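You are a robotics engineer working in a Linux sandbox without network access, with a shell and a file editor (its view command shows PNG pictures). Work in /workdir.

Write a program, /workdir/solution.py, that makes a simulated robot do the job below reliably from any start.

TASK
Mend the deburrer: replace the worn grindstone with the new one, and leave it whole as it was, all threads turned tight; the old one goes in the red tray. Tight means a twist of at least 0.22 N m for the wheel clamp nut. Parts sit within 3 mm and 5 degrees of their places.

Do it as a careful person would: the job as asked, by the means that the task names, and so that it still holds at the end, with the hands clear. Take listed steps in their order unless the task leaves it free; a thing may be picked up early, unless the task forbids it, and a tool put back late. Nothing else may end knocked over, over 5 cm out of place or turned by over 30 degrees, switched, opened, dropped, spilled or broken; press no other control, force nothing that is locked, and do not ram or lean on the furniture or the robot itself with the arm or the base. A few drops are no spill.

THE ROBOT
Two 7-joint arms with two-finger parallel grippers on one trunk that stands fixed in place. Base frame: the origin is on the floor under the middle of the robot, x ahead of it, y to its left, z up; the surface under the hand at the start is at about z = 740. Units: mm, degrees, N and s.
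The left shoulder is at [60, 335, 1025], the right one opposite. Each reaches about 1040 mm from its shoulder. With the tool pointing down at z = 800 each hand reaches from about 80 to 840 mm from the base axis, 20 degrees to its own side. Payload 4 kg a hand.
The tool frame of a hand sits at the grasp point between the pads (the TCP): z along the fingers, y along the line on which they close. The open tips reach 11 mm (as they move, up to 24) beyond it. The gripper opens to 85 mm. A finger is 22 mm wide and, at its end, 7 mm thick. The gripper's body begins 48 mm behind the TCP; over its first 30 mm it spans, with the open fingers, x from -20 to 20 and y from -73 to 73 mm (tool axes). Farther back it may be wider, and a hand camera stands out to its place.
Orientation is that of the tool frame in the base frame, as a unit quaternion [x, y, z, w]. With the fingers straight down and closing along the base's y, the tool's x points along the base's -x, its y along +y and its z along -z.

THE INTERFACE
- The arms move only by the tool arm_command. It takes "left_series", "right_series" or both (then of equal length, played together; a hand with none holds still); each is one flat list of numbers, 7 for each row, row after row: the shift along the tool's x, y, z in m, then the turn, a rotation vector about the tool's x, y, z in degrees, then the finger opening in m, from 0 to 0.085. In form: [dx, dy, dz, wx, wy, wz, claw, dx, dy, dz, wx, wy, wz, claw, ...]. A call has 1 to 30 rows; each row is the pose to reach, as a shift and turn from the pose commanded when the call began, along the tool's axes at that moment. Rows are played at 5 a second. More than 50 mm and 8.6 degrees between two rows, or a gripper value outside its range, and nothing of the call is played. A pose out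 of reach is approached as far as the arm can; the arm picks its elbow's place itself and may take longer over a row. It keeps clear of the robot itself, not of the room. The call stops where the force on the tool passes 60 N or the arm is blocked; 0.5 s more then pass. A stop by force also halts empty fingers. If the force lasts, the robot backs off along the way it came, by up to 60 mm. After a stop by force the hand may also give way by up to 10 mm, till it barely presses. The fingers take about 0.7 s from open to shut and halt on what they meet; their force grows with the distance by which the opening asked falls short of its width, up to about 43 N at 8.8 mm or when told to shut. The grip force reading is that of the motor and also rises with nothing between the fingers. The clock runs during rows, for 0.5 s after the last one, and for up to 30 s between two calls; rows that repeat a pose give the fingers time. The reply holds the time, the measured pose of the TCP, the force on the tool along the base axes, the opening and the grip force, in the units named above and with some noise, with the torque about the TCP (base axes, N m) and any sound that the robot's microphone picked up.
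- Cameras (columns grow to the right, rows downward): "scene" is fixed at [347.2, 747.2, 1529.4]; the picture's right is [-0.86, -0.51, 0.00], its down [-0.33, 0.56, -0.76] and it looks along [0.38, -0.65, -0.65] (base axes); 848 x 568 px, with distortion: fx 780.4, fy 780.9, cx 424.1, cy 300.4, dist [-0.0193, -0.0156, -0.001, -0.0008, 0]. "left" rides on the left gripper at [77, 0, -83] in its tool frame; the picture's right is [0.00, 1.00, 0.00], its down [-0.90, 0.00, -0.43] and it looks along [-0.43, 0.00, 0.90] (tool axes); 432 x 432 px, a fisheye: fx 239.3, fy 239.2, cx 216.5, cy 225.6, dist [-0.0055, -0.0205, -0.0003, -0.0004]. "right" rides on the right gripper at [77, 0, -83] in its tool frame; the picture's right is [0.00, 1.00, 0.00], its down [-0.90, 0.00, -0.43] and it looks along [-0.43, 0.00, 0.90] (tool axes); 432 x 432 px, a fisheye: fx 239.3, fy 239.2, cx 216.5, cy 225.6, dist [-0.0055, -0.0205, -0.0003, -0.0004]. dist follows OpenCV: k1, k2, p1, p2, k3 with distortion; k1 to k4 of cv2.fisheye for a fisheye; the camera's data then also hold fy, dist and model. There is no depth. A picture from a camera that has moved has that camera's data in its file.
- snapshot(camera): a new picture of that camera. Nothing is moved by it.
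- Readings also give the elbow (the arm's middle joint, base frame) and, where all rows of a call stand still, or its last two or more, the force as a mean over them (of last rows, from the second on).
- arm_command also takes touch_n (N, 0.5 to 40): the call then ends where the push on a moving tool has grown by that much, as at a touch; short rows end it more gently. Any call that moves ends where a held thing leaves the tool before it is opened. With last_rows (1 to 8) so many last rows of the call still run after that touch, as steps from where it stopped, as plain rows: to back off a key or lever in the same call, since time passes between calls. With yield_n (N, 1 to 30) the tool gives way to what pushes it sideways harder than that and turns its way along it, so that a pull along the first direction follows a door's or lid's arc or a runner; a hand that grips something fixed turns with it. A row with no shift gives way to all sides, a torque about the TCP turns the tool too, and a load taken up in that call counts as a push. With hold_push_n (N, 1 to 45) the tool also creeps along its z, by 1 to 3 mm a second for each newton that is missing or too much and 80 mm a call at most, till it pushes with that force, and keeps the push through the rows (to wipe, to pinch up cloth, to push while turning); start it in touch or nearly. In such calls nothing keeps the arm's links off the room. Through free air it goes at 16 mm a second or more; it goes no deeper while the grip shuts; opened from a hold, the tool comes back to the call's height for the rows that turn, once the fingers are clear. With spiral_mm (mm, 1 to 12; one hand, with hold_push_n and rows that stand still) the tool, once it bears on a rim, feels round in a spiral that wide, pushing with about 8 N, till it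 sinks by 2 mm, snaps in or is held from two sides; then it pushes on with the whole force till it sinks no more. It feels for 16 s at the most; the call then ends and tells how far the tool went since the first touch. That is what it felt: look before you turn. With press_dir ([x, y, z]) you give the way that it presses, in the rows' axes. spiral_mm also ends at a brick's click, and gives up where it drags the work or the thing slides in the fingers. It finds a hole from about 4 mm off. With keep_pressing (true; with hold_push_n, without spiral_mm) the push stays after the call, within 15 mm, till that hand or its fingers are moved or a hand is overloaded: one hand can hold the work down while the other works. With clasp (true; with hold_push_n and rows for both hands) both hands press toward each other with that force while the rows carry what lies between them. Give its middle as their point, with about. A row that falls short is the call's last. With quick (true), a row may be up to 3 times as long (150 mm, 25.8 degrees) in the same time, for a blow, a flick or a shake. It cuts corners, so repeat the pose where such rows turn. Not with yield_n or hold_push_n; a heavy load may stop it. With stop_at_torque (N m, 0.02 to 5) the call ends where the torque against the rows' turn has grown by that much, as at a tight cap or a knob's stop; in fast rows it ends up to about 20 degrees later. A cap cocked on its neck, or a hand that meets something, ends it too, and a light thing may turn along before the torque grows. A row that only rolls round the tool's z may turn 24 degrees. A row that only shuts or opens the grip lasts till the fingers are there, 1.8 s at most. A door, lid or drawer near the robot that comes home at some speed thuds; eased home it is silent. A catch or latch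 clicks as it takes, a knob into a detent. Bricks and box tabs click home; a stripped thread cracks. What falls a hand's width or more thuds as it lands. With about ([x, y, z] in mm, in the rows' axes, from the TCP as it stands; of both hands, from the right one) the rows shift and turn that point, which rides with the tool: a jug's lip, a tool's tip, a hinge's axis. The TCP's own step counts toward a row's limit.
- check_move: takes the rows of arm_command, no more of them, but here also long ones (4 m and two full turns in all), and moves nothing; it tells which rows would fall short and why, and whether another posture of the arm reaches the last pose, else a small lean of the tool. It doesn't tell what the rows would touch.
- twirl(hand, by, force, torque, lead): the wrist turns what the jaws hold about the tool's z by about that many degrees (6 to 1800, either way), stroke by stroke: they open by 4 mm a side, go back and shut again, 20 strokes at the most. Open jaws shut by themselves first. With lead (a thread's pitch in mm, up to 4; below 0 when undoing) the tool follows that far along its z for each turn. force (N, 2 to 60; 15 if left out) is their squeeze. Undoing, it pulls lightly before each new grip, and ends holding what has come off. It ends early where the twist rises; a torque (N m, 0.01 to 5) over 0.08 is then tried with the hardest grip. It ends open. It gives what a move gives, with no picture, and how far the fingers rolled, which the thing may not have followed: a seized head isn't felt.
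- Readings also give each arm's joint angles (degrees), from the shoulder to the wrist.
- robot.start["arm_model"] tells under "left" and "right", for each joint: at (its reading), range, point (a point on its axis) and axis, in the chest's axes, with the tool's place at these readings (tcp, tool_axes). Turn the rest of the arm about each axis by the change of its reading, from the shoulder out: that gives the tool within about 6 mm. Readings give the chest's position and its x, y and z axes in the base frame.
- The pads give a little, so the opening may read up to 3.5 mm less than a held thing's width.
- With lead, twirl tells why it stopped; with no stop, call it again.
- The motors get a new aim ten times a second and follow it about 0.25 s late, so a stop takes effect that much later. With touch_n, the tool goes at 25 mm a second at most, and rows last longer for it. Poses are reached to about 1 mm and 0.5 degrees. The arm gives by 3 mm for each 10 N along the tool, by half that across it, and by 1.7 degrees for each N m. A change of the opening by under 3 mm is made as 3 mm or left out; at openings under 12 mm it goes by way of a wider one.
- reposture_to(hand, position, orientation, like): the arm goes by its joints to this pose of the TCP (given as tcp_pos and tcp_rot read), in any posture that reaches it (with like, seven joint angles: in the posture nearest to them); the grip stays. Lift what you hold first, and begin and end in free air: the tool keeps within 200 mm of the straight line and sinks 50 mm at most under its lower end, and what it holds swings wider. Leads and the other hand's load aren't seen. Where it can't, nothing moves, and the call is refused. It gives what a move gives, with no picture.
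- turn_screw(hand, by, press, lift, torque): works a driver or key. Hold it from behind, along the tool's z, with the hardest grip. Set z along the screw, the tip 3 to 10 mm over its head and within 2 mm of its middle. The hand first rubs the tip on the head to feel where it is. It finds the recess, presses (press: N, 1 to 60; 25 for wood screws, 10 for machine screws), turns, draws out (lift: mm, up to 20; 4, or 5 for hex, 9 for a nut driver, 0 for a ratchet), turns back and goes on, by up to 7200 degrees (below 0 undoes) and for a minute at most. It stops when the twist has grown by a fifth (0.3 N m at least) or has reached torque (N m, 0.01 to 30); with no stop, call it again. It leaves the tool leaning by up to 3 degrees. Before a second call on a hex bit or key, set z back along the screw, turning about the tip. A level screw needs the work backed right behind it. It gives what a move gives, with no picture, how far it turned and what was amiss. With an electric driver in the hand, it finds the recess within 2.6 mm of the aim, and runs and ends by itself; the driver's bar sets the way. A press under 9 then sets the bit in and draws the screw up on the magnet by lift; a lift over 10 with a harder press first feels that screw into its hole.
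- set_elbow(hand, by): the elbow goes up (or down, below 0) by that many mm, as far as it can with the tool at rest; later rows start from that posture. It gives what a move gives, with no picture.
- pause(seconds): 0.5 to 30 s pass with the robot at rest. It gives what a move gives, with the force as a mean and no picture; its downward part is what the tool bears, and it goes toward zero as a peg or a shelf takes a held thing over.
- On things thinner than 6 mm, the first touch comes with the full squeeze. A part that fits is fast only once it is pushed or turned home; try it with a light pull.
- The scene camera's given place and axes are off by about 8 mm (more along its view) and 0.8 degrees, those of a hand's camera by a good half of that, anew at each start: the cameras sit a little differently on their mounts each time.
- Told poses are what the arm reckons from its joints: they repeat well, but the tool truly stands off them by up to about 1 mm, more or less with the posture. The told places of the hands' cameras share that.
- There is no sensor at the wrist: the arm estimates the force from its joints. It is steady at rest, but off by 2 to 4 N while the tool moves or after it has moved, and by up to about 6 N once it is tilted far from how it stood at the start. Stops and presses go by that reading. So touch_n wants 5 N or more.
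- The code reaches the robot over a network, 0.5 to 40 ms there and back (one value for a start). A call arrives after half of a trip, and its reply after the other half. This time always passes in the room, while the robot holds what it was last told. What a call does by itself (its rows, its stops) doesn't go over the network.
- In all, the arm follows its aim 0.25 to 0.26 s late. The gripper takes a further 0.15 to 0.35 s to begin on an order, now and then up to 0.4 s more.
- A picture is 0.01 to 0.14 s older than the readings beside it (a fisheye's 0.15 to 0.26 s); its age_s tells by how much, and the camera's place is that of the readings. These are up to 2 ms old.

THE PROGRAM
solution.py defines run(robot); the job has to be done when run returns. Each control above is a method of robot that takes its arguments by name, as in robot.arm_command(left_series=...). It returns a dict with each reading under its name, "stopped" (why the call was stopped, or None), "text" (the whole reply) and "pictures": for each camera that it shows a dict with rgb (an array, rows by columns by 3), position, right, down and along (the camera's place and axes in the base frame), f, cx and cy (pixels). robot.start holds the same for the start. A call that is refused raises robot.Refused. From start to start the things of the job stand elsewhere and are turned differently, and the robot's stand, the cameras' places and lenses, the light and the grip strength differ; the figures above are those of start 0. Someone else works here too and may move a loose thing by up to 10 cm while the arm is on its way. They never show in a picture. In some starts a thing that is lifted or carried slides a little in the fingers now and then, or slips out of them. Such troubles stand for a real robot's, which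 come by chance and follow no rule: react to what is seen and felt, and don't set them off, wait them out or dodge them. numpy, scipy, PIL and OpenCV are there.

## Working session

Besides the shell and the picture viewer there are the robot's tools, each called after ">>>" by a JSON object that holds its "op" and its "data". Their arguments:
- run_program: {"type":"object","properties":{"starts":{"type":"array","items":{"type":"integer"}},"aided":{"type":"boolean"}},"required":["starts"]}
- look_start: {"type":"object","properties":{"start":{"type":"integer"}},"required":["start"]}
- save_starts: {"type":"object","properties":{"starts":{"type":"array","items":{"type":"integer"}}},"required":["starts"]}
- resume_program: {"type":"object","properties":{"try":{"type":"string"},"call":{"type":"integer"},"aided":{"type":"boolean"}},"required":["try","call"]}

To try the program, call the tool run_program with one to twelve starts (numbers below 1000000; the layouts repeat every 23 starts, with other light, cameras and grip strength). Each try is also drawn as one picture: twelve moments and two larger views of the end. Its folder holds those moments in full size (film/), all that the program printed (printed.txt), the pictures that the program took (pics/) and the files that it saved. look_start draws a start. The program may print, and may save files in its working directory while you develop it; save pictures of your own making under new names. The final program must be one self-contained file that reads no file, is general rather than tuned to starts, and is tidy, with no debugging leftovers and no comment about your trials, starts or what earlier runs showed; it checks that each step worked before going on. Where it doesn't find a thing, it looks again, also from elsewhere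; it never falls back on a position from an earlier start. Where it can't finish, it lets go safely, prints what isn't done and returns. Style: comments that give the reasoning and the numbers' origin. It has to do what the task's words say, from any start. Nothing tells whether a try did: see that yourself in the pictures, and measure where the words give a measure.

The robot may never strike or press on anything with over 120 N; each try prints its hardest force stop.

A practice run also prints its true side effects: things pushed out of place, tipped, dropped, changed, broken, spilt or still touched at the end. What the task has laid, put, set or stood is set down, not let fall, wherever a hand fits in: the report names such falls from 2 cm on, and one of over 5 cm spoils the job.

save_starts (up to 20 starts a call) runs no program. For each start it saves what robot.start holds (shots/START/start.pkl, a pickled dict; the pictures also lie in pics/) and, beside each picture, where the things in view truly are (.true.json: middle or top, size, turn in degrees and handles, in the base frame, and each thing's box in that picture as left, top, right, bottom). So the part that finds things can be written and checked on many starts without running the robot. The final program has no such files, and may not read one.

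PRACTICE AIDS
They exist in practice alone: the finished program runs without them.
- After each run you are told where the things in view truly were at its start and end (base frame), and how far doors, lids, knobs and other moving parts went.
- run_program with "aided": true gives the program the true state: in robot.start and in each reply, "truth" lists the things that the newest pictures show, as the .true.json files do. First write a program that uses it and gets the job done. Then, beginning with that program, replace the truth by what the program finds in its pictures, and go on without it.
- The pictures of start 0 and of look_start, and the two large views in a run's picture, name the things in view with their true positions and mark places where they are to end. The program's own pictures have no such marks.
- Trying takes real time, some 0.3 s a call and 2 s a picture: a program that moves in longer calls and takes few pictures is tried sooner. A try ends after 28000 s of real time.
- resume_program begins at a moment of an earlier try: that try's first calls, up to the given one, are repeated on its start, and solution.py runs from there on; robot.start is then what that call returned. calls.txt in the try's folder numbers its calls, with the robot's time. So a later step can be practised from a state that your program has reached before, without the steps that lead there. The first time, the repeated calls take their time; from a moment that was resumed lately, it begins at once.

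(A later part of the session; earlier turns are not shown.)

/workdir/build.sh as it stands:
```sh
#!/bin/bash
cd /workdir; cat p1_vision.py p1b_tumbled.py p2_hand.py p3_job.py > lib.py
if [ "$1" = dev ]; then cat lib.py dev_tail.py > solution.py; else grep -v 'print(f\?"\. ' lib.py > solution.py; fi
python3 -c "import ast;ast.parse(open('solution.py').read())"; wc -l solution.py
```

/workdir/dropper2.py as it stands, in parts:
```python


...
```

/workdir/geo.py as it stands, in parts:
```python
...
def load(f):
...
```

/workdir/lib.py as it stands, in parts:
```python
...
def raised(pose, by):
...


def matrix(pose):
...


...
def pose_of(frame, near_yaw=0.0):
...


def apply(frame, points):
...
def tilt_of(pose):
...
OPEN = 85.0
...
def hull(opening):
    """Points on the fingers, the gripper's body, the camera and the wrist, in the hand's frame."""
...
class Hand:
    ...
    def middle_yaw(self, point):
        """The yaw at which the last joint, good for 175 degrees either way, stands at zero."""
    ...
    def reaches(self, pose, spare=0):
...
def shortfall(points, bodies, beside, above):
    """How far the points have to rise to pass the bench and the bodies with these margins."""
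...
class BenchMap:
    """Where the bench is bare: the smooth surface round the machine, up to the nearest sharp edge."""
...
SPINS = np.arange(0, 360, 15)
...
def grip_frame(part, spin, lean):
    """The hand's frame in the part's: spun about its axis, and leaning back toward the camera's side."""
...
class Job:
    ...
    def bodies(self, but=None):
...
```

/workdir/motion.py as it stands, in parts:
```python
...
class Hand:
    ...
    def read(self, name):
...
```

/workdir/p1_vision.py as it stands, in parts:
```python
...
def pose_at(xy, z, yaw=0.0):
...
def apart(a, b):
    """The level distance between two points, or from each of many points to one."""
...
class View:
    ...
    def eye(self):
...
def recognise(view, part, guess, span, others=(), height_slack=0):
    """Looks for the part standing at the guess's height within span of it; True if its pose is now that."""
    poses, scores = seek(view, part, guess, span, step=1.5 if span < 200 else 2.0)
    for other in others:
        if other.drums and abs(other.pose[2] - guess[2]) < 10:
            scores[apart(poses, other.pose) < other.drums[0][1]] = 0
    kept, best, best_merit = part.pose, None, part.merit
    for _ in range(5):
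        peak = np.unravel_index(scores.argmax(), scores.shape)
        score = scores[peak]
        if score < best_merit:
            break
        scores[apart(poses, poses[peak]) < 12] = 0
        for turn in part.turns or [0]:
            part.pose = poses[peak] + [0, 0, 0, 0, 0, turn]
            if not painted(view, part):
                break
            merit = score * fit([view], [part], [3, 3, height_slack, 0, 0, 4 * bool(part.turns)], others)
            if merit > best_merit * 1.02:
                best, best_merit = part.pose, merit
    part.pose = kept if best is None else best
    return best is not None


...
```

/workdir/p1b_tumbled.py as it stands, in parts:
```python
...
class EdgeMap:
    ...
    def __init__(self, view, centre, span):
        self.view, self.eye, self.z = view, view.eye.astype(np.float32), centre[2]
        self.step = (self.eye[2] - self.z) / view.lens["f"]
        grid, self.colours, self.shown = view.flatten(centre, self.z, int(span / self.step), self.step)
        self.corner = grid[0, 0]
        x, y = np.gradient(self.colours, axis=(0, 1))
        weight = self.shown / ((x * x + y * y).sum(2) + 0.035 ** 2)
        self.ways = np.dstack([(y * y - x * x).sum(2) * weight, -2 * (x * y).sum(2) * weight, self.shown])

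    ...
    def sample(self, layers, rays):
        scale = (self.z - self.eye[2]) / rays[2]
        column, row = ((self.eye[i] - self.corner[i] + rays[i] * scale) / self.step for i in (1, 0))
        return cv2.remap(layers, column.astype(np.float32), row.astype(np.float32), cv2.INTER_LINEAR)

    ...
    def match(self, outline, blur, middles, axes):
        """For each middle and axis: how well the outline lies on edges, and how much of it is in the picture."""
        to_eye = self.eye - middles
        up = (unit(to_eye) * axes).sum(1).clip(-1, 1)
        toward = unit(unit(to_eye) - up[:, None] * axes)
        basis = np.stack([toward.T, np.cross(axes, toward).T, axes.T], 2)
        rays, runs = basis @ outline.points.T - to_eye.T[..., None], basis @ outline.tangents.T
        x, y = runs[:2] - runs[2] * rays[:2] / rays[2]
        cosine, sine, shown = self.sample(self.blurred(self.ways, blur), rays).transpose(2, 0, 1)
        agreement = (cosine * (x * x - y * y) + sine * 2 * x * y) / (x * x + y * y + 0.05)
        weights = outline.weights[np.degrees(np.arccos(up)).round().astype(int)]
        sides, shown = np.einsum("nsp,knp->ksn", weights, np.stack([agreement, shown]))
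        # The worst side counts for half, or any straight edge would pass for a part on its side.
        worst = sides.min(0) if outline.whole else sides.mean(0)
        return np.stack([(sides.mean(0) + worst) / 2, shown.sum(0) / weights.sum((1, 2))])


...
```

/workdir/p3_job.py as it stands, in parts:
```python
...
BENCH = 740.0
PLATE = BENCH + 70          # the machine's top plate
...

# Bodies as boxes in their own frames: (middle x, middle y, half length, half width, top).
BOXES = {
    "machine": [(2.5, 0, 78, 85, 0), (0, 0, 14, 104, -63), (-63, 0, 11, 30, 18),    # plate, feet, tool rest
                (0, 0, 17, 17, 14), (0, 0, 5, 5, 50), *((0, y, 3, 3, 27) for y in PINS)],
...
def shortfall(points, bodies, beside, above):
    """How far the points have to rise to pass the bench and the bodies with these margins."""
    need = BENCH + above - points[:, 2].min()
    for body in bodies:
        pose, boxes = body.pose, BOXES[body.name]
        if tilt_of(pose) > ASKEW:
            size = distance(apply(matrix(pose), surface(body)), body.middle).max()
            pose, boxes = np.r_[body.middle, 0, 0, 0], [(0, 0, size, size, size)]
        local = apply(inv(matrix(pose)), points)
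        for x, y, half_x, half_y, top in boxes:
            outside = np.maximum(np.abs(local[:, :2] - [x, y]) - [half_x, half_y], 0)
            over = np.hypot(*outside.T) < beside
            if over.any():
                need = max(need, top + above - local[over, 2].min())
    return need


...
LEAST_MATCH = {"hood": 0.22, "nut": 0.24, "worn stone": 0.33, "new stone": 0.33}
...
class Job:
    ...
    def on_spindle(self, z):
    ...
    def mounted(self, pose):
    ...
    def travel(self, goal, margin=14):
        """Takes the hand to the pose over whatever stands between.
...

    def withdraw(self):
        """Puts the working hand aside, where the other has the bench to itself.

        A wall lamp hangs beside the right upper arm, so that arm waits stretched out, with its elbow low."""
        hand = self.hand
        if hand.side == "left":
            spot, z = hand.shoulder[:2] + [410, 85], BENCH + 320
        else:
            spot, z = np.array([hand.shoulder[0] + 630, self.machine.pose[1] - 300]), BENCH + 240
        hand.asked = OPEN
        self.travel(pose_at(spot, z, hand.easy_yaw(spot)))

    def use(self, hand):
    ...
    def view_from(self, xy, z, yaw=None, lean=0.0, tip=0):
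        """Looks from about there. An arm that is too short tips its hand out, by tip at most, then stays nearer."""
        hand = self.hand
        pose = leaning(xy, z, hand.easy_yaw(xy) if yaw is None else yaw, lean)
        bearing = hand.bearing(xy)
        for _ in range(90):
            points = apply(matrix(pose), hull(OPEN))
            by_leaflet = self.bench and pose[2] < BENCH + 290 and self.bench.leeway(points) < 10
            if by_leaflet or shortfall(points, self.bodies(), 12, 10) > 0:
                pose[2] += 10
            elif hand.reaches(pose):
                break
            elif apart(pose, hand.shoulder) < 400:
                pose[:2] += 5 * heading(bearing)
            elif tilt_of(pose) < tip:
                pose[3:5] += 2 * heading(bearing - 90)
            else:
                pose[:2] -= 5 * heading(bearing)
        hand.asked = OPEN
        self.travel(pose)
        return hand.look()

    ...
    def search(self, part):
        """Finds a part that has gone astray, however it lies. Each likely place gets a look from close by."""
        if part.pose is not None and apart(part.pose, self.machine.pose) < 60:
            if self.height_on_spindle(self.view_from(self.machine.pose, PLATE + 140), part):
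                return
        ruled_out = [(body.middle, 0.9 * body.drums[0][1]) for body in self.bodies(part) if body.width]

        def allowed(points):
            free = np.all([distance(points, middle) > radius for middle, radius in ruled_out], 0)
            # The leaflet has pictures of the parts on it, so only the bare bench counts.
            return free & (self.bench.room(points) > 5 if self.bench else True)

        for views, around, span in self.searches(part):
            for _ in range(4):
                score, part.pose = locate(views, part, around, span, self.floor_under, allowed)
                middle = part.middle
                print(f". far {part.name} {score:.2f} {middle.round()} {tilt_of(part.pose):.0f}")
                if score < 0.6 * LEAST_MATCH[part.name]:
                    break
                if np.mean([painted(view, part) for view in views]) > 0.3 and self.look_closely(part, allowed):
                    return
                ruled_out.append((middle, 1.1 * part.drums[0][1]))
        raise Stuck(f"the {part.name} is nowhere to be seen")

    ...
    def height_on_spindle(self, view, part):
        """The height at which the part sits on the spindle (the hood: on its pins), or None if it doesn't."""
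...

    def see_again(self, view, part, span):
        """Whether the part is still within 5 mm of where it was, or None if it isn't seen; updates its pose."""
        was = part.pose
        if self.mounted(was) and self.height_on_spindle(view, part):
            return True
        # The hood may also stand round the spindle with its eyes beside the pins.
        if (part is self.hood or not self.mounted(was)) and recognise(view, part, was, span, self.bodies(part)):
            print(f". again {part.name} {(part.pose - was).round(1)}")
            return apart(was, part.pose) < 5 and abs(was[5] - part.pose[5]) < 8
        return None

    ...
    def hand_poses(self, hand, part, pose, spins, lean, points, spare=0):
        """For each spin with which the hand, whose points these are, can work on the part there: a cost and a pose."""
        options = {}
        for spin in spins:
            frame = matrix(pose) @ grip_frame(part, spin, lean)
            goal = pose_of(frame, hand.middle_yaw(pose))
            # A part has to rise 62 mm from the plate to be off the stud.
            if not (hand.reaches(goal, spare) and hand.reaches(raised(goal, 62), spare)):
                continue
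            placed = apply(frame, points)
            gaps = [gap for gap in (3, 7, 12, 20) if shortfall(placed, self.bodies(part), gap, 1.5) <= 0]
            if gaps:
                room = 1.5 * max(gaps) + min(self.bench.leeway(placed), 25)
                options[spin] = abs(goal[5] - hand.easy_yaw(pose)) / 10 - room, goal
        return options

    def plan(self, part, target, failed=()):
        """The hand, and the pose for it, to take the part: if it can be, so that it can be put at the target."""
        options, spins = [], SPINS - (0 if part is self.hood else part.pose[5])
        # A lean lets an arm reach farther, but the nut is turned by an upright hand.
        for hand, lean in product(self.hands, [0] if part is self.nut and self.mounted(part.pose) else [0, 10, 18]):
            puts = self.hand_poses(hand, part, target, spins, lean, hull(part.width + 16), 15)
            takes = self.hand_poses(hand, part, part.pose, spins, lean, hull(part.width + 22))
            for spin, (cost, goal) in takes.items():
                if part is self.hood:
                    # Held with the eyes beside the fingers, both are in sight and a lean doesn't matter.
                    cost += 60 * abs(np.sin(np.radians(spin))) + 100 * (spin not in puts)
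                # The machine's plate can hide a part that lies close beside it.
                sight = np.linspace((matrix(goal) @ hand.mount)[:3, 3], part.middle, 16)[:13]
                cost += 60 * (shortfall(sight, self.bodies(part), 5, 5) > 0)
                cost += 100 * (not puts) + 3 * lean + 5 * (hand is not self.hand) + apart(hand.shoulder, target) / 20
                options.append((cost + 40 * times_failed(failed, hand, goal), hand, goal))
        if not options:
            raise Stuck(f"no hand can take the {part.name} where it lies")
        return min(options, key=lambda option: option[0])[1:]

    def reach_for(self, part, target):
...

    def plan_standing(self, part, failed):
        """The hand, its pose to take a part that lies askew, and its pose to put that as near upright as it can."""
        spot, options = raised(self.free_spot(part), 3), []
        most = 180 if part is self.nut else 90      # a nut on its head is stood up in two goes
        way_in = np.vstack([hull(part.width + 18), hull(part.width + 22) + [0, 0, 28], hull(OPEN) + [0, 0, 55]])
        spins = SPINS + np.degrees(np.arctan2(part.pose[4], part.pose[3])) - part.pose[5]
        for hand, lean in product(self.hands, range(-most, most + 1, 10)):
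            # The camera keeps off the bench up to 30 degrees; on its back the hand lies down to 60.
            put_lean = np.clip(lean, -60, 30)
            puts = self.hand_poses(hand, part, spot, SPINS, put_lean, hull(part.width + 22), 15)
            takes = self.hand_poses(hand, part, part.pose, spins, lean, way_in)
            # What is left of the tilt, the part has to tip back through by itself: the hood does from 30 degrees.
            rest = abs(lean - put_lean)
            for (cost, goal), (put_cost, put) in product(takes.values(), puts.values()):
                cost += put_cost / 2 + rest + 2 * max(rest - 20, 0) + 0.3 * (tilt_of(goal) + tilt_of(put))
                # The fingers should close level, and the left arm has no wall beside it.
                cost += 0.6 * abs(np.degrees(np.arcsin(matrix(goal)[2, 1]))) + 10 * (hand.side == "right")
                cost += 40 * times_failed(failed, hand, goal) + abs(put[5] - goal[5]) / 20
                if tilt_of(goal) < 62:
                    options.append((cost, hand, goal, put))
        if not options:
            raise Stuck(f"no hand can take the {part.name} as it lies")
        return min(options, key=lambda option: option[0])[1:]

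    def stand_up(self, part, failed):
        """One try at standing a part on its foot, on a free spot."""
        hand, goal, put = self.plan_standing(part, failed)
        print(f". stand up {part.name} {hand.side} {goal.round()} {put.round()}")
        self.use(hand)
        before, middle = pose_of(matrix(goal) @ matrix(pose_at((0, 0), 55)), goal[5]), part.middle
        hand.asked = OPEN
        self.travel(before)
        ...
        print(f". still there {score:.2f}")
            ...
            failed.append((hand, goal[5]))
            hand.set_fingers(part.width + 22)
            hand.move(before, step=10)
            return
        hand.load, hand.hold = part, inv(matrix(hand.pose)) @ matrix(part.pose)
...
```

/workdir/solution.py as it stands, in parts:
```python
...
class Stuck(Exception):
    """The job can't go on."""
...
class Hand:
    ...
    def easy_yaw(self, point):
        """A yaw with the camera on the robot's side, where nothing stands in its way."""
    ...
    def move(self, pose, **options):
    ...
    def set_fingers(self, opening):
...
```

View /tmp/a.png

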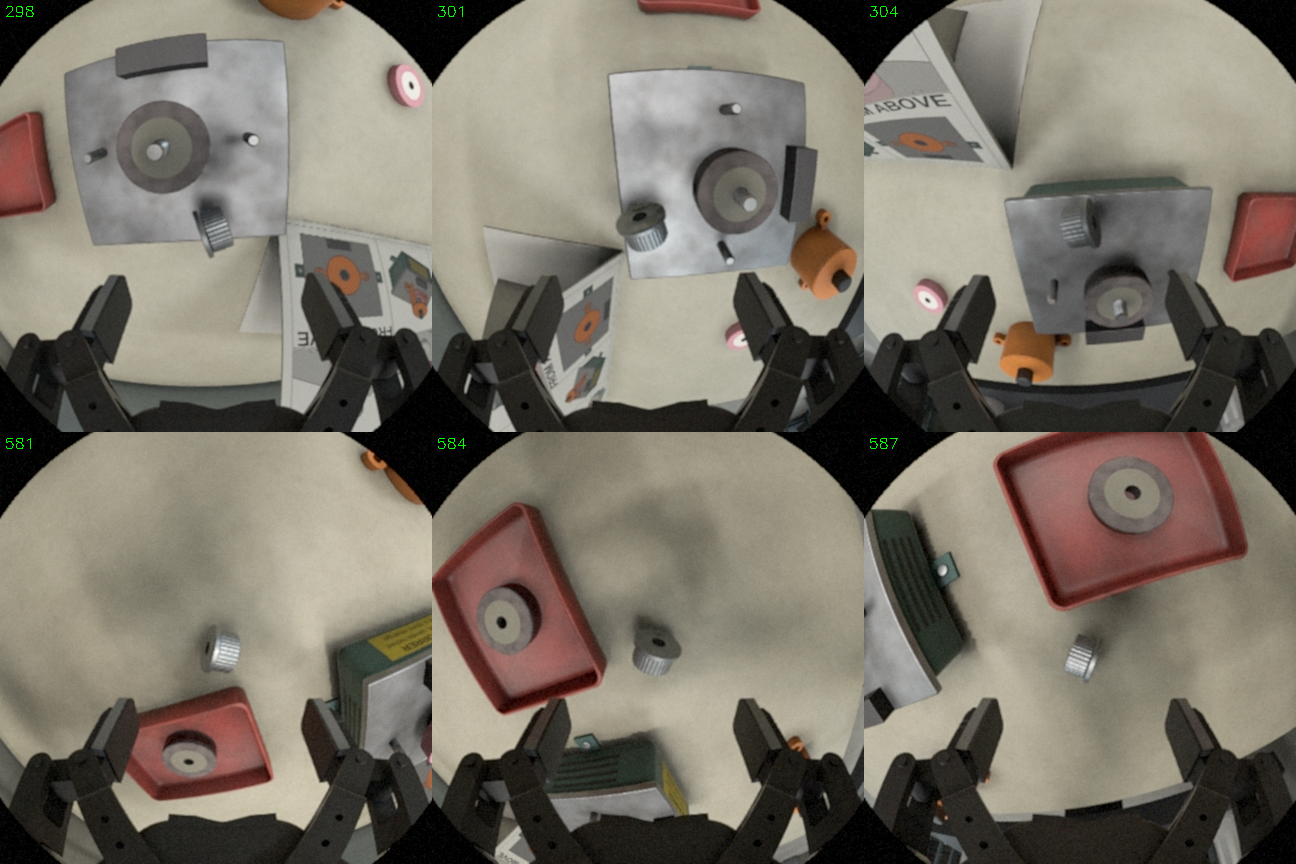

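```bash
cd /workdir && cat > t24.py <<'EOF'
import pickle,numpy as np,collections,lib
from lib import *
np.set_printoptions(suppress=True,precision=1,linewidth=200)
def job_of(state):
    st,name,B,grid,dist,side,truth=state
    class R: start=st
    job=Job(R); P={b.name:b for b in (job.machine,job.tray,job.hood,job.nut,job.worn,job.new)}
    for k,p in B.items(): P[k].pose=p
    job.bench=BenchMap.__new__(BenchMap); job.bench.grid,job.bench.distance=grid,dist
    job.hand=job.hands[side=='left']
    return job,P[name]
if __name__=='__main__':
  for f,k in (('034_start236',304),('034_start237',587)):
    job,part=job_of(pickle.load(open(f'/tmp/st_{f}.pkl','rb'))[f,k])
    print(f,part.pose,part.middle)
    hs=[hull(part.width+18),hull(part.width+22)+[0,0,28],hull(OPEN)+[0,0,55]]
    spins = SPINS + np.degrees(np.arctan2(part.pose[4], part.pose[3])) - part.pose[5]
    for hand in job.hands:
        for lean in range(-180,181,10):
            for spin in spins:
                fr=matrix(part.pose)@grip_frame(part,spin,lean); g=pose_of(fr,hand.middle_yaw(part.pose))
                if tilt_of(g)<22 and abs(fr[2,1])<0.1:
                    print(hand.side,lean,g,hand.reaches(g),hand.reaches(raised(g,62)),[{b.name:round(s,1) for b in job.bodies(part) if (s:=shortfall(apply(fr,h),[b],3,1.5))>0} for h in hs])
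EOF
python3 t24.py | sed 's/np.float64//g' | cut -c1-200
```

```text
034_start236 [ 619.    25.9  831.5 -102.8  -20.1    0. ] [617.2  35.4 829. ]
right -120 [616.4  39.4 840.4  14.9   2.9 -78.9] True True [{'worn stone': (25.2)}, {}, {}]
right -110 [615.9  41.7 840.9   5.1   1.  -78.9] True True [{'worn stone': (25.5)}, {}, {}]
right -100 [615.4  44.1 840.9  -4.7  -0.9 -78.9] True True [{'worn stone': (25.5)}, {}, {}]
right -90 [615.   46.5 840.5 -14.5  -2.8 -78.9] True False [{'worn stone': (25.3)}, {}, {}]
right 90 [ 615.    46.5  840.5  -14.5   -2.8 -258.9] True False [{'worn stone': (25.3)}, {}, {}]
right 100 [ 615.4   44.1  840.9   -4.7   -0.9 -258.9] True True [{'worn stone': (25.5)}, {}, {}]
right 110 [ 615.9   41.7  840.9    5.1    1.  -258.9] True True [{'worn stone': (25.5)}, {}, {}]
right 120 [ 616.4   39.4  840.4   14.9    2.9 -258.9] True True [{'worn stone': (25.2)}, {}, {}]
left -120 [616.4  39.4 840.4  14.9   2.9 281.1] True True [{'worn stone': (25.2)}, {}, {}]
left -110 [615.9  41.7 840.9   5.1   1.  281.1] True True [{'worn stone': (25.5)}, {}, {}]
left -100 [615.4  44.1 840.9  -4.7  -0.9 281.1] True True [{'worn stone': (25.5)}, {}, {}]
left -90 [615.   46.5 840.5 -14.5  -2.8 281.1] True True [{'worn stone': (25.3)}, {}, {}]
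left 90 [615.   46.5 840.5 -14.5  -2.8 101.1] True True [{'worn stone': (25.3)}, {}, {}]
left 100 [615.4  44.1 840.9  -4.7  -0.9 101.1] True True [{'worn stone': (25.5)}, {}, {}]
left 110 [615.9  41.7 840.9   5.1   1.  101.1] True True [{'worn stone': (25.5)}, {}, {}]
left 120 [616.4  39.4 840.4  14.9   2.9 101.1] True True [{'worn stone': (25.2)}, {}, {}]
034_start237 [ 544.1 -170.3  759.7  -80.2   62.1    0. ] [ 550.1 -162.6  757.7]
right -120 [ 552.2 -159.9  769.4   14.7  -11.4 -127.8] True True [{'tray': (18.4)}, {}, {}]
right -110 [ 553.6 -158.   770.     6.8   -5.3 -127.8] True True [{'tray': (20.6)}, {}, {}]
right -100 [ 555.1 -156.1  770.1   -1.1    0.9 -127.8] True True [{'tray': (2.6)}, {}, {}]
right -90 [ 556.6 -154.2  769.8   -9.     7.  -127.8] True True [{'tray': (4.7)}, {}, {}]
right -80 [ 558.  -152.3  769.2  -16.9   13.1 -127.8] True True [{'machine': (12.3), 'tray': (7.2)}, {}, {}]
right 80 [ 558.  -152.3  769.2  -16.9   13.1 -307.8] True True [{'tray': (7.2)}, {}, {}]
right 90 [ 556.6 -154.2  769.8   -9.     7.  -307.8] True True [{'tray': (4.7)}, {}, {}]
right 100 [ 555.1 -156.1  770.1   -1.1    0.9 -307.8] True True [{'tray': (2.6)}, {}, {}]
right 110 [ 553.6 -158.   770.     6.8   -5.3 -307.8] True True [{'tray': (20.6)}, {}, {}]
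right 120 [ 552.2 -159.9  769.4   14.7  -11.4 -307.8] True True [{'tray': (18.4)}, {}, {}]
left -120 [ 552.2 -159.9  769.4   14.7  -11.4  232.2] True True [{'tray': (18.4)}, {}, {}]
left -110 [ 553.6 -158.   770.     6.8   -5.3  232.2] True True [{'tray': (20.6)}, {}, {}]
left -100 [ 555.1 -156.1  770.1   -1.1    0.9  232.2] True True [{'tray': (2.6)}, {}, {}]
left -90 [ 556.6 -154.2  769.8   -9.     7.   232.2] True True [{'tray': (4.7)}, {}, {}]
left -80 [ 558.  -152.3  769.2  -16.9   13.1  232.2] True True [{'machine': (12.3), 'tray': (7.2)}, {}, {}]
left 80 [ 558.  -152.3  769.2  -16.9   13.1   52.2] True True [{'tray': (7.2)}, {}, {}]
left 90 [ 556.6 -154.2  769.8   -9.     7.    52.2] True True [{'tray': (4.7)}, {}, {}]
left 100 [ 555.1 -156.1  770.1   -1.1    0.9   52.2] True True [{'tray': (2.6)}, {}, {}]
left 110 [ 553.6 -158.   770.     6.8   -5.3   52.2] True True [{'tray': (20.6)}, {}, {}]
left 120 [ 552.2 -159.9  769.4   14.7  -11.4   52.2] True True [{'tray': (18.4)}, {}, {}]
```

```bash
cd /workdir && python3 - <<'EOF'
def sub(p,*pairs):
    s=open(p).read()
    for a,b in pairs:
        assert s.count(a)==1,(p,a,s.count(a)); s=s.replace(a,b)
    open(p,'w').write(s)
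sub('/workdir/p1_vision.py',
("        if other.drums and abs(other.pose[2] - guess[2]) < 10:","        if other.width and abs(other.pose[2] - guess[2]) < 10:"))
sub('/workdir/p1b_tumbled.py',
('''        self.step = (self.eye[2] - self.z) / view.lens["f"]
''','''        self.step = max(self.eye[2] - self.z, 60) / view.lens["f"]      # about a pixel
'''),
("        scale = (self.z - self.eye[2]) / rays[2]\n","        scale = (self.z - self.eye[2]) / np.minimum(rays[2], -1)\n"),
("        x, y = runs[:2] - runs[2] * rays[:2] / rays[2]\n","        x, y = runs[:2] - runs[2] * rays[:2] / np.minimum(rays[2], -1)\n"))
sub('/workdir/p3_job.py',
("# Bodies as boxes in their own frames: (middle x, middle y, half length, half width, top).\n",
 "# Bodies as boxes in their own frames: (middle x, middle y, half length, half width, top).\n# One that is as long as it is wide is round.\n"),
('''            outside = np.maximum(np.abs(local[:, :2] - [x, y]) - [half_x, half_y], 0)
            over = np.hypot(*outside.T) < beside
''','''            corner = half_x * (half_x == half_y)
            outside = np.maximum(np.abs(local[:, :2] - [x, y]) - [half_x, half_y] + corner, 0)
            over = np.hypot(*outside.T) < beside + corner
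'''),
('''    def withdraw(self):
        """Puts the working hand aside, where the other has the bench to itself.

        A wall lamp hangs beside the right upper arm, so that arm waits stretched out, with its elbow low."""
        hand = self.hand
        if hand.side == "left":
            spot, z = hand.shoulder[:2] + [410, 85], BENCH + 320
        else:
            spot, z = np.array([hand.shoulder[0] + 630, self.machine.pose[1] - 300]), BENCH + 240
        hand.asked = OPEN
        self.travel(pose_at(spot, z, hand.easy_yaw(spot)))
''','''    def waiting_pose(self, hand):
        """A wall lamp hangs beside the right upper arm, so that arm waits stretched out, with its elbow low."""
        if hand.side == "left":
            spot, z = hand.shoulder[:2] + [410, 85], BENCH + 320
        else:
            spot, z = np.array([hand.shoulder[0] + 630, self.machine.pose[1] - 300]), BENCH + 240
        return pose_at(spot, z, hand.easy_yaw(spot))

    def gets_to(self, hand, pose, spare=0):
        """Whether the hand reaches the pose, clear of the one that waits: their cameras stand out by 100 mm each."""
        other = self.hands[1 - self.hands.index(hand)]
        return hand.reaches(pose, spare) and apart(pose, self.waiting_pose(other)) > 200

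    def withdraw(self):
        """Puts the working hand aside, so that the other has the bench to itself."""
        self.hand.asked = OPEN
        self.travel(self.waiting_pose(self.hand))
'''),
("            elif hand.reaches(pose):\n","            elif self.gets_to(hand, pose):\n"),
("            if not (hand.reaches(goal, spare) and hand.reaches(raised(goal, 62), spare)):","            if not (self.gets_to(hand, goal, spare) and hand.reaches(raised(goal, 62), spare)):"),
('''            if self.height_on_spindle(self.view_from(self.machine.pose, PLATE + 140), part):
                return
        ruled_out = [(body.middle, 0.9 * body.drums[0][1]) for body in self.bodies(part) if body.width]
''','''            view = self.view_from(self.machine.pose, PLATE + 140)
            if self.height_on_spindle(view, part) or self.beside_pins(view, part):
                return
        # The other parts are ruled out, and a loose one's top too: a stone's label and bore look like a nut on it.
        ruled_out = [(body.middle + [0, 0, up], 0.9 * body.drums[0][1]) for body in self.bodies(part) if body.width
                     for up in ([0] if self.mounted(body.pose) else [0, 20])]
'''),
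('''    def see_again(self, view, part, span):
        """Whether the part is still within 5 mm of where it was, or None if it isn't seen; updates its pose."""
        was = part.pose
        if self.mounted(was) and self.height_on_spindle(view, part):
            return True
        # The hood may also stand round the spindle with its eyes beside the pins.
        if (part is self.hood or not self.mounted(was)) and recognise(view, part, was, span, self.bodies(part)):
''','''    def beside_pins(self, view, part):
        """Whether the part is the hood and stands round the spindle, but with its eyes off the pins."""
        return part is self.hood and recognise(view, part, self.on_spindle(PLATE), 9, self.bodies(part))

    def see_again(self, view, part, span):
        """Whether the part is still within 5 mm of where it was, or None if it isn't seen; updates its pose."""
        was = part.pose
        if self.mounted(was):
            return True if self.height_on_spindle(view, part) or self.beside_pins(view, part) else None
        if recognise(view, part, was, span, self.bodies(part)):
'''),
('''    def plan_standing(self, part, failed):
        """The hand, its pose to take a part that lies askew, and its pose to put that as near upright as it can."""
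''','''    def ways_to_stand(self, part, opening, failed):
        """Costs, each with a hand, its pose to take a part that lies askew, and one to put that nearly upright."""
'''),
("        way_in = np.vstack([hull(part.width + 18), hull(part.width + 22) + [0, 0, 28], hull(OPEN) + [0, 0, 55]])",
 "        way_in = np.vstack([hull(opening - 4), hull(opening) + [0, 0, 28], hull(OPEN) + [0, 0, 55]])"),
('''        if not options:
            raise Stuck(f"no hand can take the {part.name} as it lies")
        return min(options, key=lambda option: option[0])[1:]
''','''        return options
'''),
('''        hand, goal, put = self.plan_standing(part, failed)
''','''        for opening in (part.width + 22, part.width + 10):      # less play where it lies close to something
            options = self.ways_to_stand(part, opening, failed)
            if options:
                break
        else:
            raise Stuck(f"no hand can take the {part.name} as it lies")
        _, hand, goal, put = min(options, key=lambda option: option[0])
'''),
('''        if score < 0.6 * LEAST_MATCH[part.name]:
            return
        hand.asked = part.width + 22
''','''        if score < 0.6 * LEAST_MATCH[part.name]:
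            failed.append((hand, goal[5]))
            return
        hand.asked = opening
'''),
('''            hand.set_fingers(part.width + 22)
            hand.move(before, step=10)
''','''            hand.set_fingers(opening)
            hand.move(before, step=10)
'''))
EOF
./build.sh dev; cp final_v5.py solution.py; cat > t25.py <<'EOF'
from t24 import *
import time
for f in ('034_start236','034_start237'):
  for k,state in pickle.load(open(f'/tmp/st_{f}.pkl','rb')).items():
    job,part=job_of(state)
    for op in (22,10):
        t=time.time(); o=job.ways_to_stand(part,part.width+op,[])
        b=min(o,key=lambda o:o[0]) if o else None
        print(k,part.name,op,len(o),b and (round(b[0]),b[1].side,b[2],b[3]),round(time.time()-t,1))
EOF
python3 t25.py
```

```text
1629 solution.py
('034_start236', 82) hood 22 572 (-43, 'left', array([493.3, 315.8, 789.5,  49.8,   9. , 100.3]), array([394.7, 134.5, 831.7, -20. ,  34.7,  29.9])) 1.9
('034_start236', 82) hood 10 593 (-43, 'left', array([493.3, 315.8, 789.5,  49.8,   9. , 100.3]), array([394.7, 134.5, 831.7, -20. ,  34.7,  29.9])) 1.9
('034_start236', 278) nut 22 3167 (-73, 'left', array([479.8, 270.1, 794.2,   8.4,   0.3,  16.7]), array([354.9, -30. , 772. ,  -0. ,   0. ,  -0.1])) 3.9
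('034_start236', 278) nut 10 3167 (-73, 'left', array([479.8, 270.1, 794.2,   8.4,   0.3,  16.7]), array([354.9, -30. , 772. ,  -0. ,   0. ,  -0.1])) 3.7
('034_start236', 304) nut 22 183 (-1, 'left', array([613.5,  54.2, 835. , -53.8, -10.5, 101.1]), array([350. , -34.9, 770.1,  21.2, -21.2,  44.9])) 3.8
('034_start236', 304) nut 10 243 (-8, 'left', array([613.5,  54.2, 835. , -53.8, -10.5, 101.1]), array([350. , -34.9, 770.1,  21.2, -21.2,  44.9])) 3.6
('034_start237', 82) hood 22 835 (20, 'left', array([353.1,  58.3, 787.6, -46.8,  16.6, 111.4]), array([480. , 130.1, 833.1,   0.1, -30. ,   0.2])) 2.1
('034_start237', 82) hood 10 835 (20, 'left', array([353.1,  58.3, 787.6, -46.8,  16.6, 111.4]), array([480. , 130.1, 833.1,   0.1, -30. ,   0.2])) 2.2
('034_start237', 428) new stone 22 347 (-23, 'left', array([679.6,  45.9, 848.9,  36.2, -20.4,  19.5]), array([544.2, 192.3, 767.1,   7.8, -29. ,  15.1])) 1.4
('034_start237', 428) new stone 10 500 (-26, 'left', array([682.9,  54.7, 849.8,   0.1,   0.2, 151.2]), array([555.9, 199.1, 767.1, -21.3,  21.2,  45.1])) 1.6
('034_start237', 587) nut 22 0 None 2.6
('034_start237', 587) nut 10 21 (104, 'right', array([ 555.1, -156.1,  770.1,   -1.1,    0.9, -127.8]), array([ 539.3,  197.2,  768. ,  -15.3,  -58. , -194.8])) 2.6
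```

```bash
cd /workdir && cp lib.py lib_v7.py && cat lib.py dropper2.py dev_tail.py > solution.py
```

```text
(no output)
```

>>> {"op": "run_program", "data": {"starts": [230,233,236,237,238,239], "aided": true}}

```text
start 230: the program ran to its end; ended at 246 s after 106 calls; force stops 0; side effects: edge hood on the floor; picture: runs/035_start230/film.png
truly, at the start (base frame, mm): grindstone middle [669.0, 295.0, 750.0], turned 14.0 degrees; wheel hood middle [655.0, 10.0, 853.0], turned -90.0 degrees; wheel clamp nut middle [655.0, 10.0, 854.0], turned -90.0 degrees; worn grindstone middle [655.0, 10.0, 834.0], turned -90.0 degrees; red tray top [650.0, -230.0, 744.0], turned -90.0 degrees; red tray middle [650.0, -230.0, 755.0], turned -90.0 degrees
truly, at the end (base frame, mm): grindstone middle [669.0, 295.0, 750.0], turned 14.0 degrees; wheel clamp nut middle [655.0, 10.0, 854.0], turned -90.0 degrees; worn grindstone middle [655.0, 10.0, 834.0], turned -90.0 degrees; red tray top [650.0, -230.0, 744.0], turned -90.0 degrees
64 dropping hood 2 18
64 The hood slipped; looking for it.
104 Stopped: Stuck('the hood is nowhere to be seen'). Not done: take the hood off, take the nut off, put the worn stone in the tray, fit the new stone, put the nut on and tighten it, put the hood back, check the tray and take the hands clear.

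start 233: the program ran to its end; ended at 1446 s after 732 calls; force stops 0; side effects: none; picture: runs/035_start233/film.png
truly, at the start (base frame, mm): grindstone middle [561.0, 334.0, 750.0], turned -130.0 degrees; wheel hood middle [655.0, 60.0, 853.0], turned -90.0 degrees; wheel clamp nut middle [655.0, 60.0, 854.0], turned -90.0 degrees; worn grindstone middle [655.0, 60.0, 834.0], turned -90.0 degrees; red tray top [650.0, -180.0, 744.0], turned -90.0 degrees; red tray middle [650.0, -180.0, 755.0], turned -90.0 degrees
truly, at the end (base frame, mm): grindstone middle [655.0, 60.0, 834.0], turned -75.0 degrees; wheel hood middle [656.0, 59.0, 853.0], turned -90.0 degrees; wheel clamp nut middle [655.0, 60.0, 854.0], turned -121.0 degrees; worn grindstone middle [649.0, -181.0, 754.0], turned -30.0 degrees; red tray top [650.0, -180.0, 744.0], turned -90.0 degrees; red tray middle [650.0, -180.0, 755.0], turned -90.0 degrees
64 dropping hood 1 18
64 The hood slipped; looking for it.
240 dropping nut 8 18
240 The nut slipped; looking for it.
298 dropping worn stone 9 21
298 The worn stone slipped; looking for it.
363 dropping new stone 14 22
363 The new stone slipped; looking for it.
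455 dropping nut 9 18
455 The nut slipped; looking for it.
657 dropping hood 1 18
657 The hood slipped; looking for it.
732 The deburrer has its new stone and is whole again; the worn stone lies in the tray.

start 236: the program ran to its end; ended at 1180 s after 632 calls; force stops 0; side effects: none; picture: runs/035_start236/film.png
truly, at the start (base frame, mm): grindstone middle [478.0, 274.0, 750.0], turned -11.0 degrees; wheel hood middle [555.0, 10.0, 853.0], turned -90.0 degrees; worn grindstone middle [555.0, 10.0, 834.0], turned -90.0 degrees; red tray top [550.0, -230.0, 744.0], turned -90.0 degrees; red tray middle [550.0, -230.0, 755.0], turned -90.0 degrees; deburrer leaflet middle [788.0, 285.0, 873.0], turned -103.0 degrees
truly, at the end (base frame, mm): grindstone middle [555.0, 10.0, 834.0], turned 12.0 degrees; wheel hood middle [556.0, 10.0, 853.0], turned -90.0 degrees; worn grindstone middle [550.0, -230.0, 754.0], turned -62.0 degrees; red tray top [550.0, -230.0, 744.0], turned -90.0 degrees; red tray middle [550.0, -230.0, 755.0], turned -90.0 degrees; deburrer leaflet middle [788.0, 285.0, 873.0], turned -103.0 degrees
64 dropping hood 4 18
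64 The hood slipped; looking for it.
90 The hood slipped; looking for it.
199 dropping nut 0 18
199 The nut slipped; looking for it.
246 dropping worn stone 16 22
246 The worn stone slipped; looking for it.
310 dropping new stone 5 21
310 The new stone slipped; looking for it.
369 dropping nut 8 18
369 The nut slipped; looking for it.
522 dropping hood 14 18
522 The hood slipped; looking for it.
584 The hood slipped; looking for it.
632 The deburrer has its new stone and is whole again; the worn stone lies in the tray.

start 237: the program ran to its end; ended at 251 s after 106 calls; force stops 0; side effects: edge hood on the floor; picture: runs/035_start237/film.png
truly, at the start (base frame, mm): grindstone middle [770.0, 212.0, 750.0], turned -175.0 degrees; wheel hood middle [655.0, 10.0, 853.0], turned -90.0 degrees; wheel clamp nut middle [655.0, 10.0, 854.0], turned -90.0 degrees; worn grindstone middle [655.0, 10.0, 834.0], turned -90.0 degrees; red tray top [650.0, -230.0, 744.0], turned -90.0 degrees; red tray middle [650.0, -230.0, 755.0], turned -90.0 degrees
truly, at the end (base frame, mm): grindstone middle [770.0, 212.0, 750.0], turned -175.0 degrees; wheel hood middle [334.0, -142.0, 33.0], turned -17.0 degrees; wheel clamp nut middle [655.0, 10.0, 854.0], turned -90.0 degrees; worn grindstone middle [655.0, 10.0, 834.0], turned -90.0 degrees; red tray top [650.0, -230.0, 744.0], turned -90.0 degrees
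64 dropping hood 5 18
64 The hood slipped; looking for it.
104 Stopped: Stuck('the hood is nowhere to be seen'). Not done: take the hood off, take the nut off, put the worn stone in the tray, fit the new stone, put the nut on and tighten it, put the hood back, check the tray and take the hands clear.

start 238: the program ran to its end; ended at 19 s after 9 calls; force stops 0; side effects: none; picture: runs/035_start238/film.png
truly, at the start (base frame, mm): grindstone middle [695.0, 130.0, 750.0], turned -73.0 degrees; wheel hood middle [655.0, -40.0, 853.0], turned -90.0 degrees; worn grindstone middle [655.0, -40.0, 834.0], turned -90.0 degrees; red tray top [650.0, -280.0, 744.0], turned -90.0 degrees
truly, at the end (base frame, mm): grindstone middle [695.0, 130.0, 750.0], turned -73.0 degrees; wheel hood middle [655.0, -40.0, 853.0], turned -90.0 degrees; worn grindstone middle [655.0, -40.0, 834.0], turned -90.0 degrees; red tray top [650.0, -280.0, 744.0], turned -90.0 degrees; red tray middle [650.0, -280.0, 755.0], turned -90.0 degrees
7 Stopped: Stuck("the right hand doesn't get to [ 647.  -41. 1020.]: the arm falls short"). Not done: look the bench over, take the hood off, take the nut off, put the worn stone in the tray, fit the new stone, put the nut on and tighten it, put the hood back, check the tray and take the hands clear.

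start 239: the program ran to its end; ended at 760 s after 418 calls; force stops 0; side effects: none; picture: runs/035_start239/film.png
truly, at the start (base frame, mm): grindstone middle [751.0, 137.0, 750.0], turned 33.0 degrees; wheel hood middle [655.0, -40.0, 853.0], turned -90.0 degrees; wheel clamp nut middle [655.0, -40.0, 854.0], turned -90.0 degrees; worn grindstone middle [655.0, -40.0, 834.0], turned -90.0 degrees; red tray top [650.0, -280.0, 744.0], turned -90.0 degrees; red tray middle [650.0, -280.0, 755.0], turned -90.0 degrees
truly, at the end (base frame, mm): grindstone middle [655.0, -40.0, 834.0], turned 60.0 degrees; wheel hood middle [488.0, 79.0, 783.0], turned -90.0 degrees; wheel clamp nut middle [567.0, -77.0, 750.0], turned 150.0 degrees; worn grindstone middle [650.0, -286.0, 754.0], turned -24.0 degrees; red tray top [650.0, -286.0, 744.0], turned -90.0 degrees; red tray middle [650.0, -286.0, 755.0], turned -90.0 degrees
65 dropping hood 4 17
65 The hood slipped; looking for it.
217 dropping nut 0 18
217 The nut slipped; looking for it.
263 dropping worn stone 5 22
263 The worn stone slipped; looking for it.
327 dropping new stone 0 18
327 The new stone slipped; looking for it.
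388 dropping nut 7 18
388 The nut slipped; looking for it.
416 Stopped: Stuck('no hand can take the nut where it lies'). Not done: put the nut on and tighten it, put the hood back, check the tray and take the hands clear.
```

```bash
cd /workdir && ls && tail -40 runs/035_start238/log.txt && cat runs/035_start238/calls.txt | head -20 && wc -l p1_vision.py p1b_tumbled.py p2_hand.py p3_job.py
```

```text
aided.py
build.sh
cal0.pkl
cal1.pkl
col.pkl
col.py
col2.py
col3.py
data.py
dev_tail.py
dims.py
dropper.py
dropper2.py
ev.py
expo.py
final_v5.py
geo.py
inhand_013.pkl
lg.sh
lib.py
lib0.py
lib_v1.py
lib_v2.py
lib_v3.py
lib_v4_pre.py
lib_v5.py
lib_v6.py
lib_v7.py
mont.py
motion.py
near.pkl
nutm.py
ov.py
p1_vision.py
p1b_tumbled.py
p2_hand.py
p3_job.py
pics
pv.py
pv2.py
replay.py
runs
shots
slips.py
sm.py
solution.py
spindle.pkl
start0
t1.py
t10.py
t11.py
t12.py
t13.py
t14.py
t15.py
t16.py
t17.py
t18.py
t19.py
t2.py
t20.py
t21.py
t22.py
t23.py
t24.py
t25.py
t3.py
t4.py
t5.py
t6.py
t7.py
t8.py
t9.py
tight.py
track_020.pkl
tumble.py
tumbled.pkl
vt.py
1 1.0 arm_c r [386.2, -250.4, 1120.2] [0.0, -0.1, 0.0] F[0.2, -0.8, -1.4] w85.1 e[194, -496, 1388] j7=129.0   | grindstone[695, 130, 750]y-73t0 wheel hood[655, -40, 853]y-90t0 worn grindst[655, -40, 834]y-90t0
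2 3.4 repos r [384.1, -239.1, 1139.2] [1.3, -2.3, 0.7] F[-0.8, 0.0, 0.0] w85.1 e[177, -487, 1397] j7=130.8 {'position': [386.2, -250.4, 1120.2], 'like': [0, 15, -30, 80, 8, 88, 150], 'orientation': [0.0, 0.999999500000375, 6.123230934122065e-20, 0.0009999995000003752]} ['the right upper arm leant on something, up to 54 N', 'hardest press of base, trunk or arm so far: 53 N', 'stops so far: 1', 'stopped (right hand): the arm was blocked (upper arm on something outside); the commanded pose is now the measured one'] | grindstone[695, 130, 750]y-73t0 wheel hood[655, -40, 853]y-90t0 worn grindst[655, -40, 834]y-90t0
3 6.5 arm_c l [469.6, 420.1, 1059.9] [-0.1, -0.0, 36.7] F[-1.5, -1.2, -0.2] w85.1 e[172, 338, 1430] j7=160.1  ['hardest press of base, trunk or arm so far: 53 N', 'stops so far: 1'] | grindstone[695, 130, 750]y-73t0 wheel hood[655, -40, 853]y-90t0 worn grindst[655, -40, 834]y-90t0
4 14.3 arm_c r [579.1, -64.3, 1032.1] [2.9, -2.0, 3.0] F[1.3, 1.4, -1.8] w85.1 e[411, -339, 1258] j7=124.9  ['hardest press of base, trunk or arm so far: 53 N', 'stops so far: 1'] | grindstone[695, 130, 750]y-73t0 wheel hood[655, -40, 853]y-90t0 worn grindst[655, -40, 834]y-90t0 red tray[650, -280, 755]y-90t0
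6 snap right | grindstone[695, 130, 750]y-73t0 wheel hood[655, -40, 853]y-90t0 worn grindst[655, -40, 834]y-90t0 red tray[650, -280, 755]y-90t0
7 16.6 arm_c r [579.1, -64.3, 1032.1] [2.9, -2.0, 3.0] F[1.3, 1.3, -1.8] w85.1 e[411, -339, 1258] j7=124.9  ['right hand out of reach, approached as far as the arm can: row 2 (row 2: joint 1 at its end (1 is at the shoulder); short by 24.0 mm and 1.0 degrees)', 'hardest press of base, trunk or arm so far: 53 N', 'stops so far: 1'] | grindstone[695, 130, 750]y-73t0 wheel hood[655, -40, 853]y-90t0 worn grindst[655, -40, 834]y-90t0 red tray[650, -280, 755]y-90t0
>> Stopped: Stuck("the right hand doesn't get to [ 647.  -41. 1020.]: the arm falls short"). Not done: look the bench over, take the hood off, take the nut off, put the worn stone in the tray, fit the new stone, put the nut on and tighten it, put the hood back, check the tray and take the hands clear.
8 17.9 arm_c r [579.1, -64.3, 1032.1] [2.9, -2.0, 3.0] F[1.2, 1.2, -1.7] w85.1 e[411, -339, 1258] j7=124.9  ['hardest press of base, trunk or arm so far: 53 N', 'stops so far: 1'] | grindstone[695, 130, 750]y-73t0 wheel hood[655, -40, 853]y-90t0 worn grindst[655, -40, 834]y-90t0 red tray[650, -280, 755]y-90t0
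9 18.8 arm_c r [579.1, -64.3, 1032.1] [2.9, -2.0, 3.0] F[1.2, 1.3, -1.7] w85.1 e[411, -339, 1258] j7=124.9  ['hardest press of base, trunk or arm so far: 53 N', 'stops so far: 1'] | grindstone[695, 130, 750]y-73t0 wheel hood[655, -40, 853]y-90t0 worn grindst[655, -40, 834]y-90t0 red tray[650, -280, 755]y-90t0
1 1.0 s arm_command
2 3.4 s reposture_to
3 6.5 s arm_command
4 14.3 s arm_command
5 15.3 s pause
6 15.3 s snapshot
7 16.6 s arm_command
8 17.9 s arm_command
9 18.8 s arm_command
  438 p1_vision.py
  134 p1b_tumbled.py
  142 p2_hand.py
  879 p3_job.py
 1593 total
```

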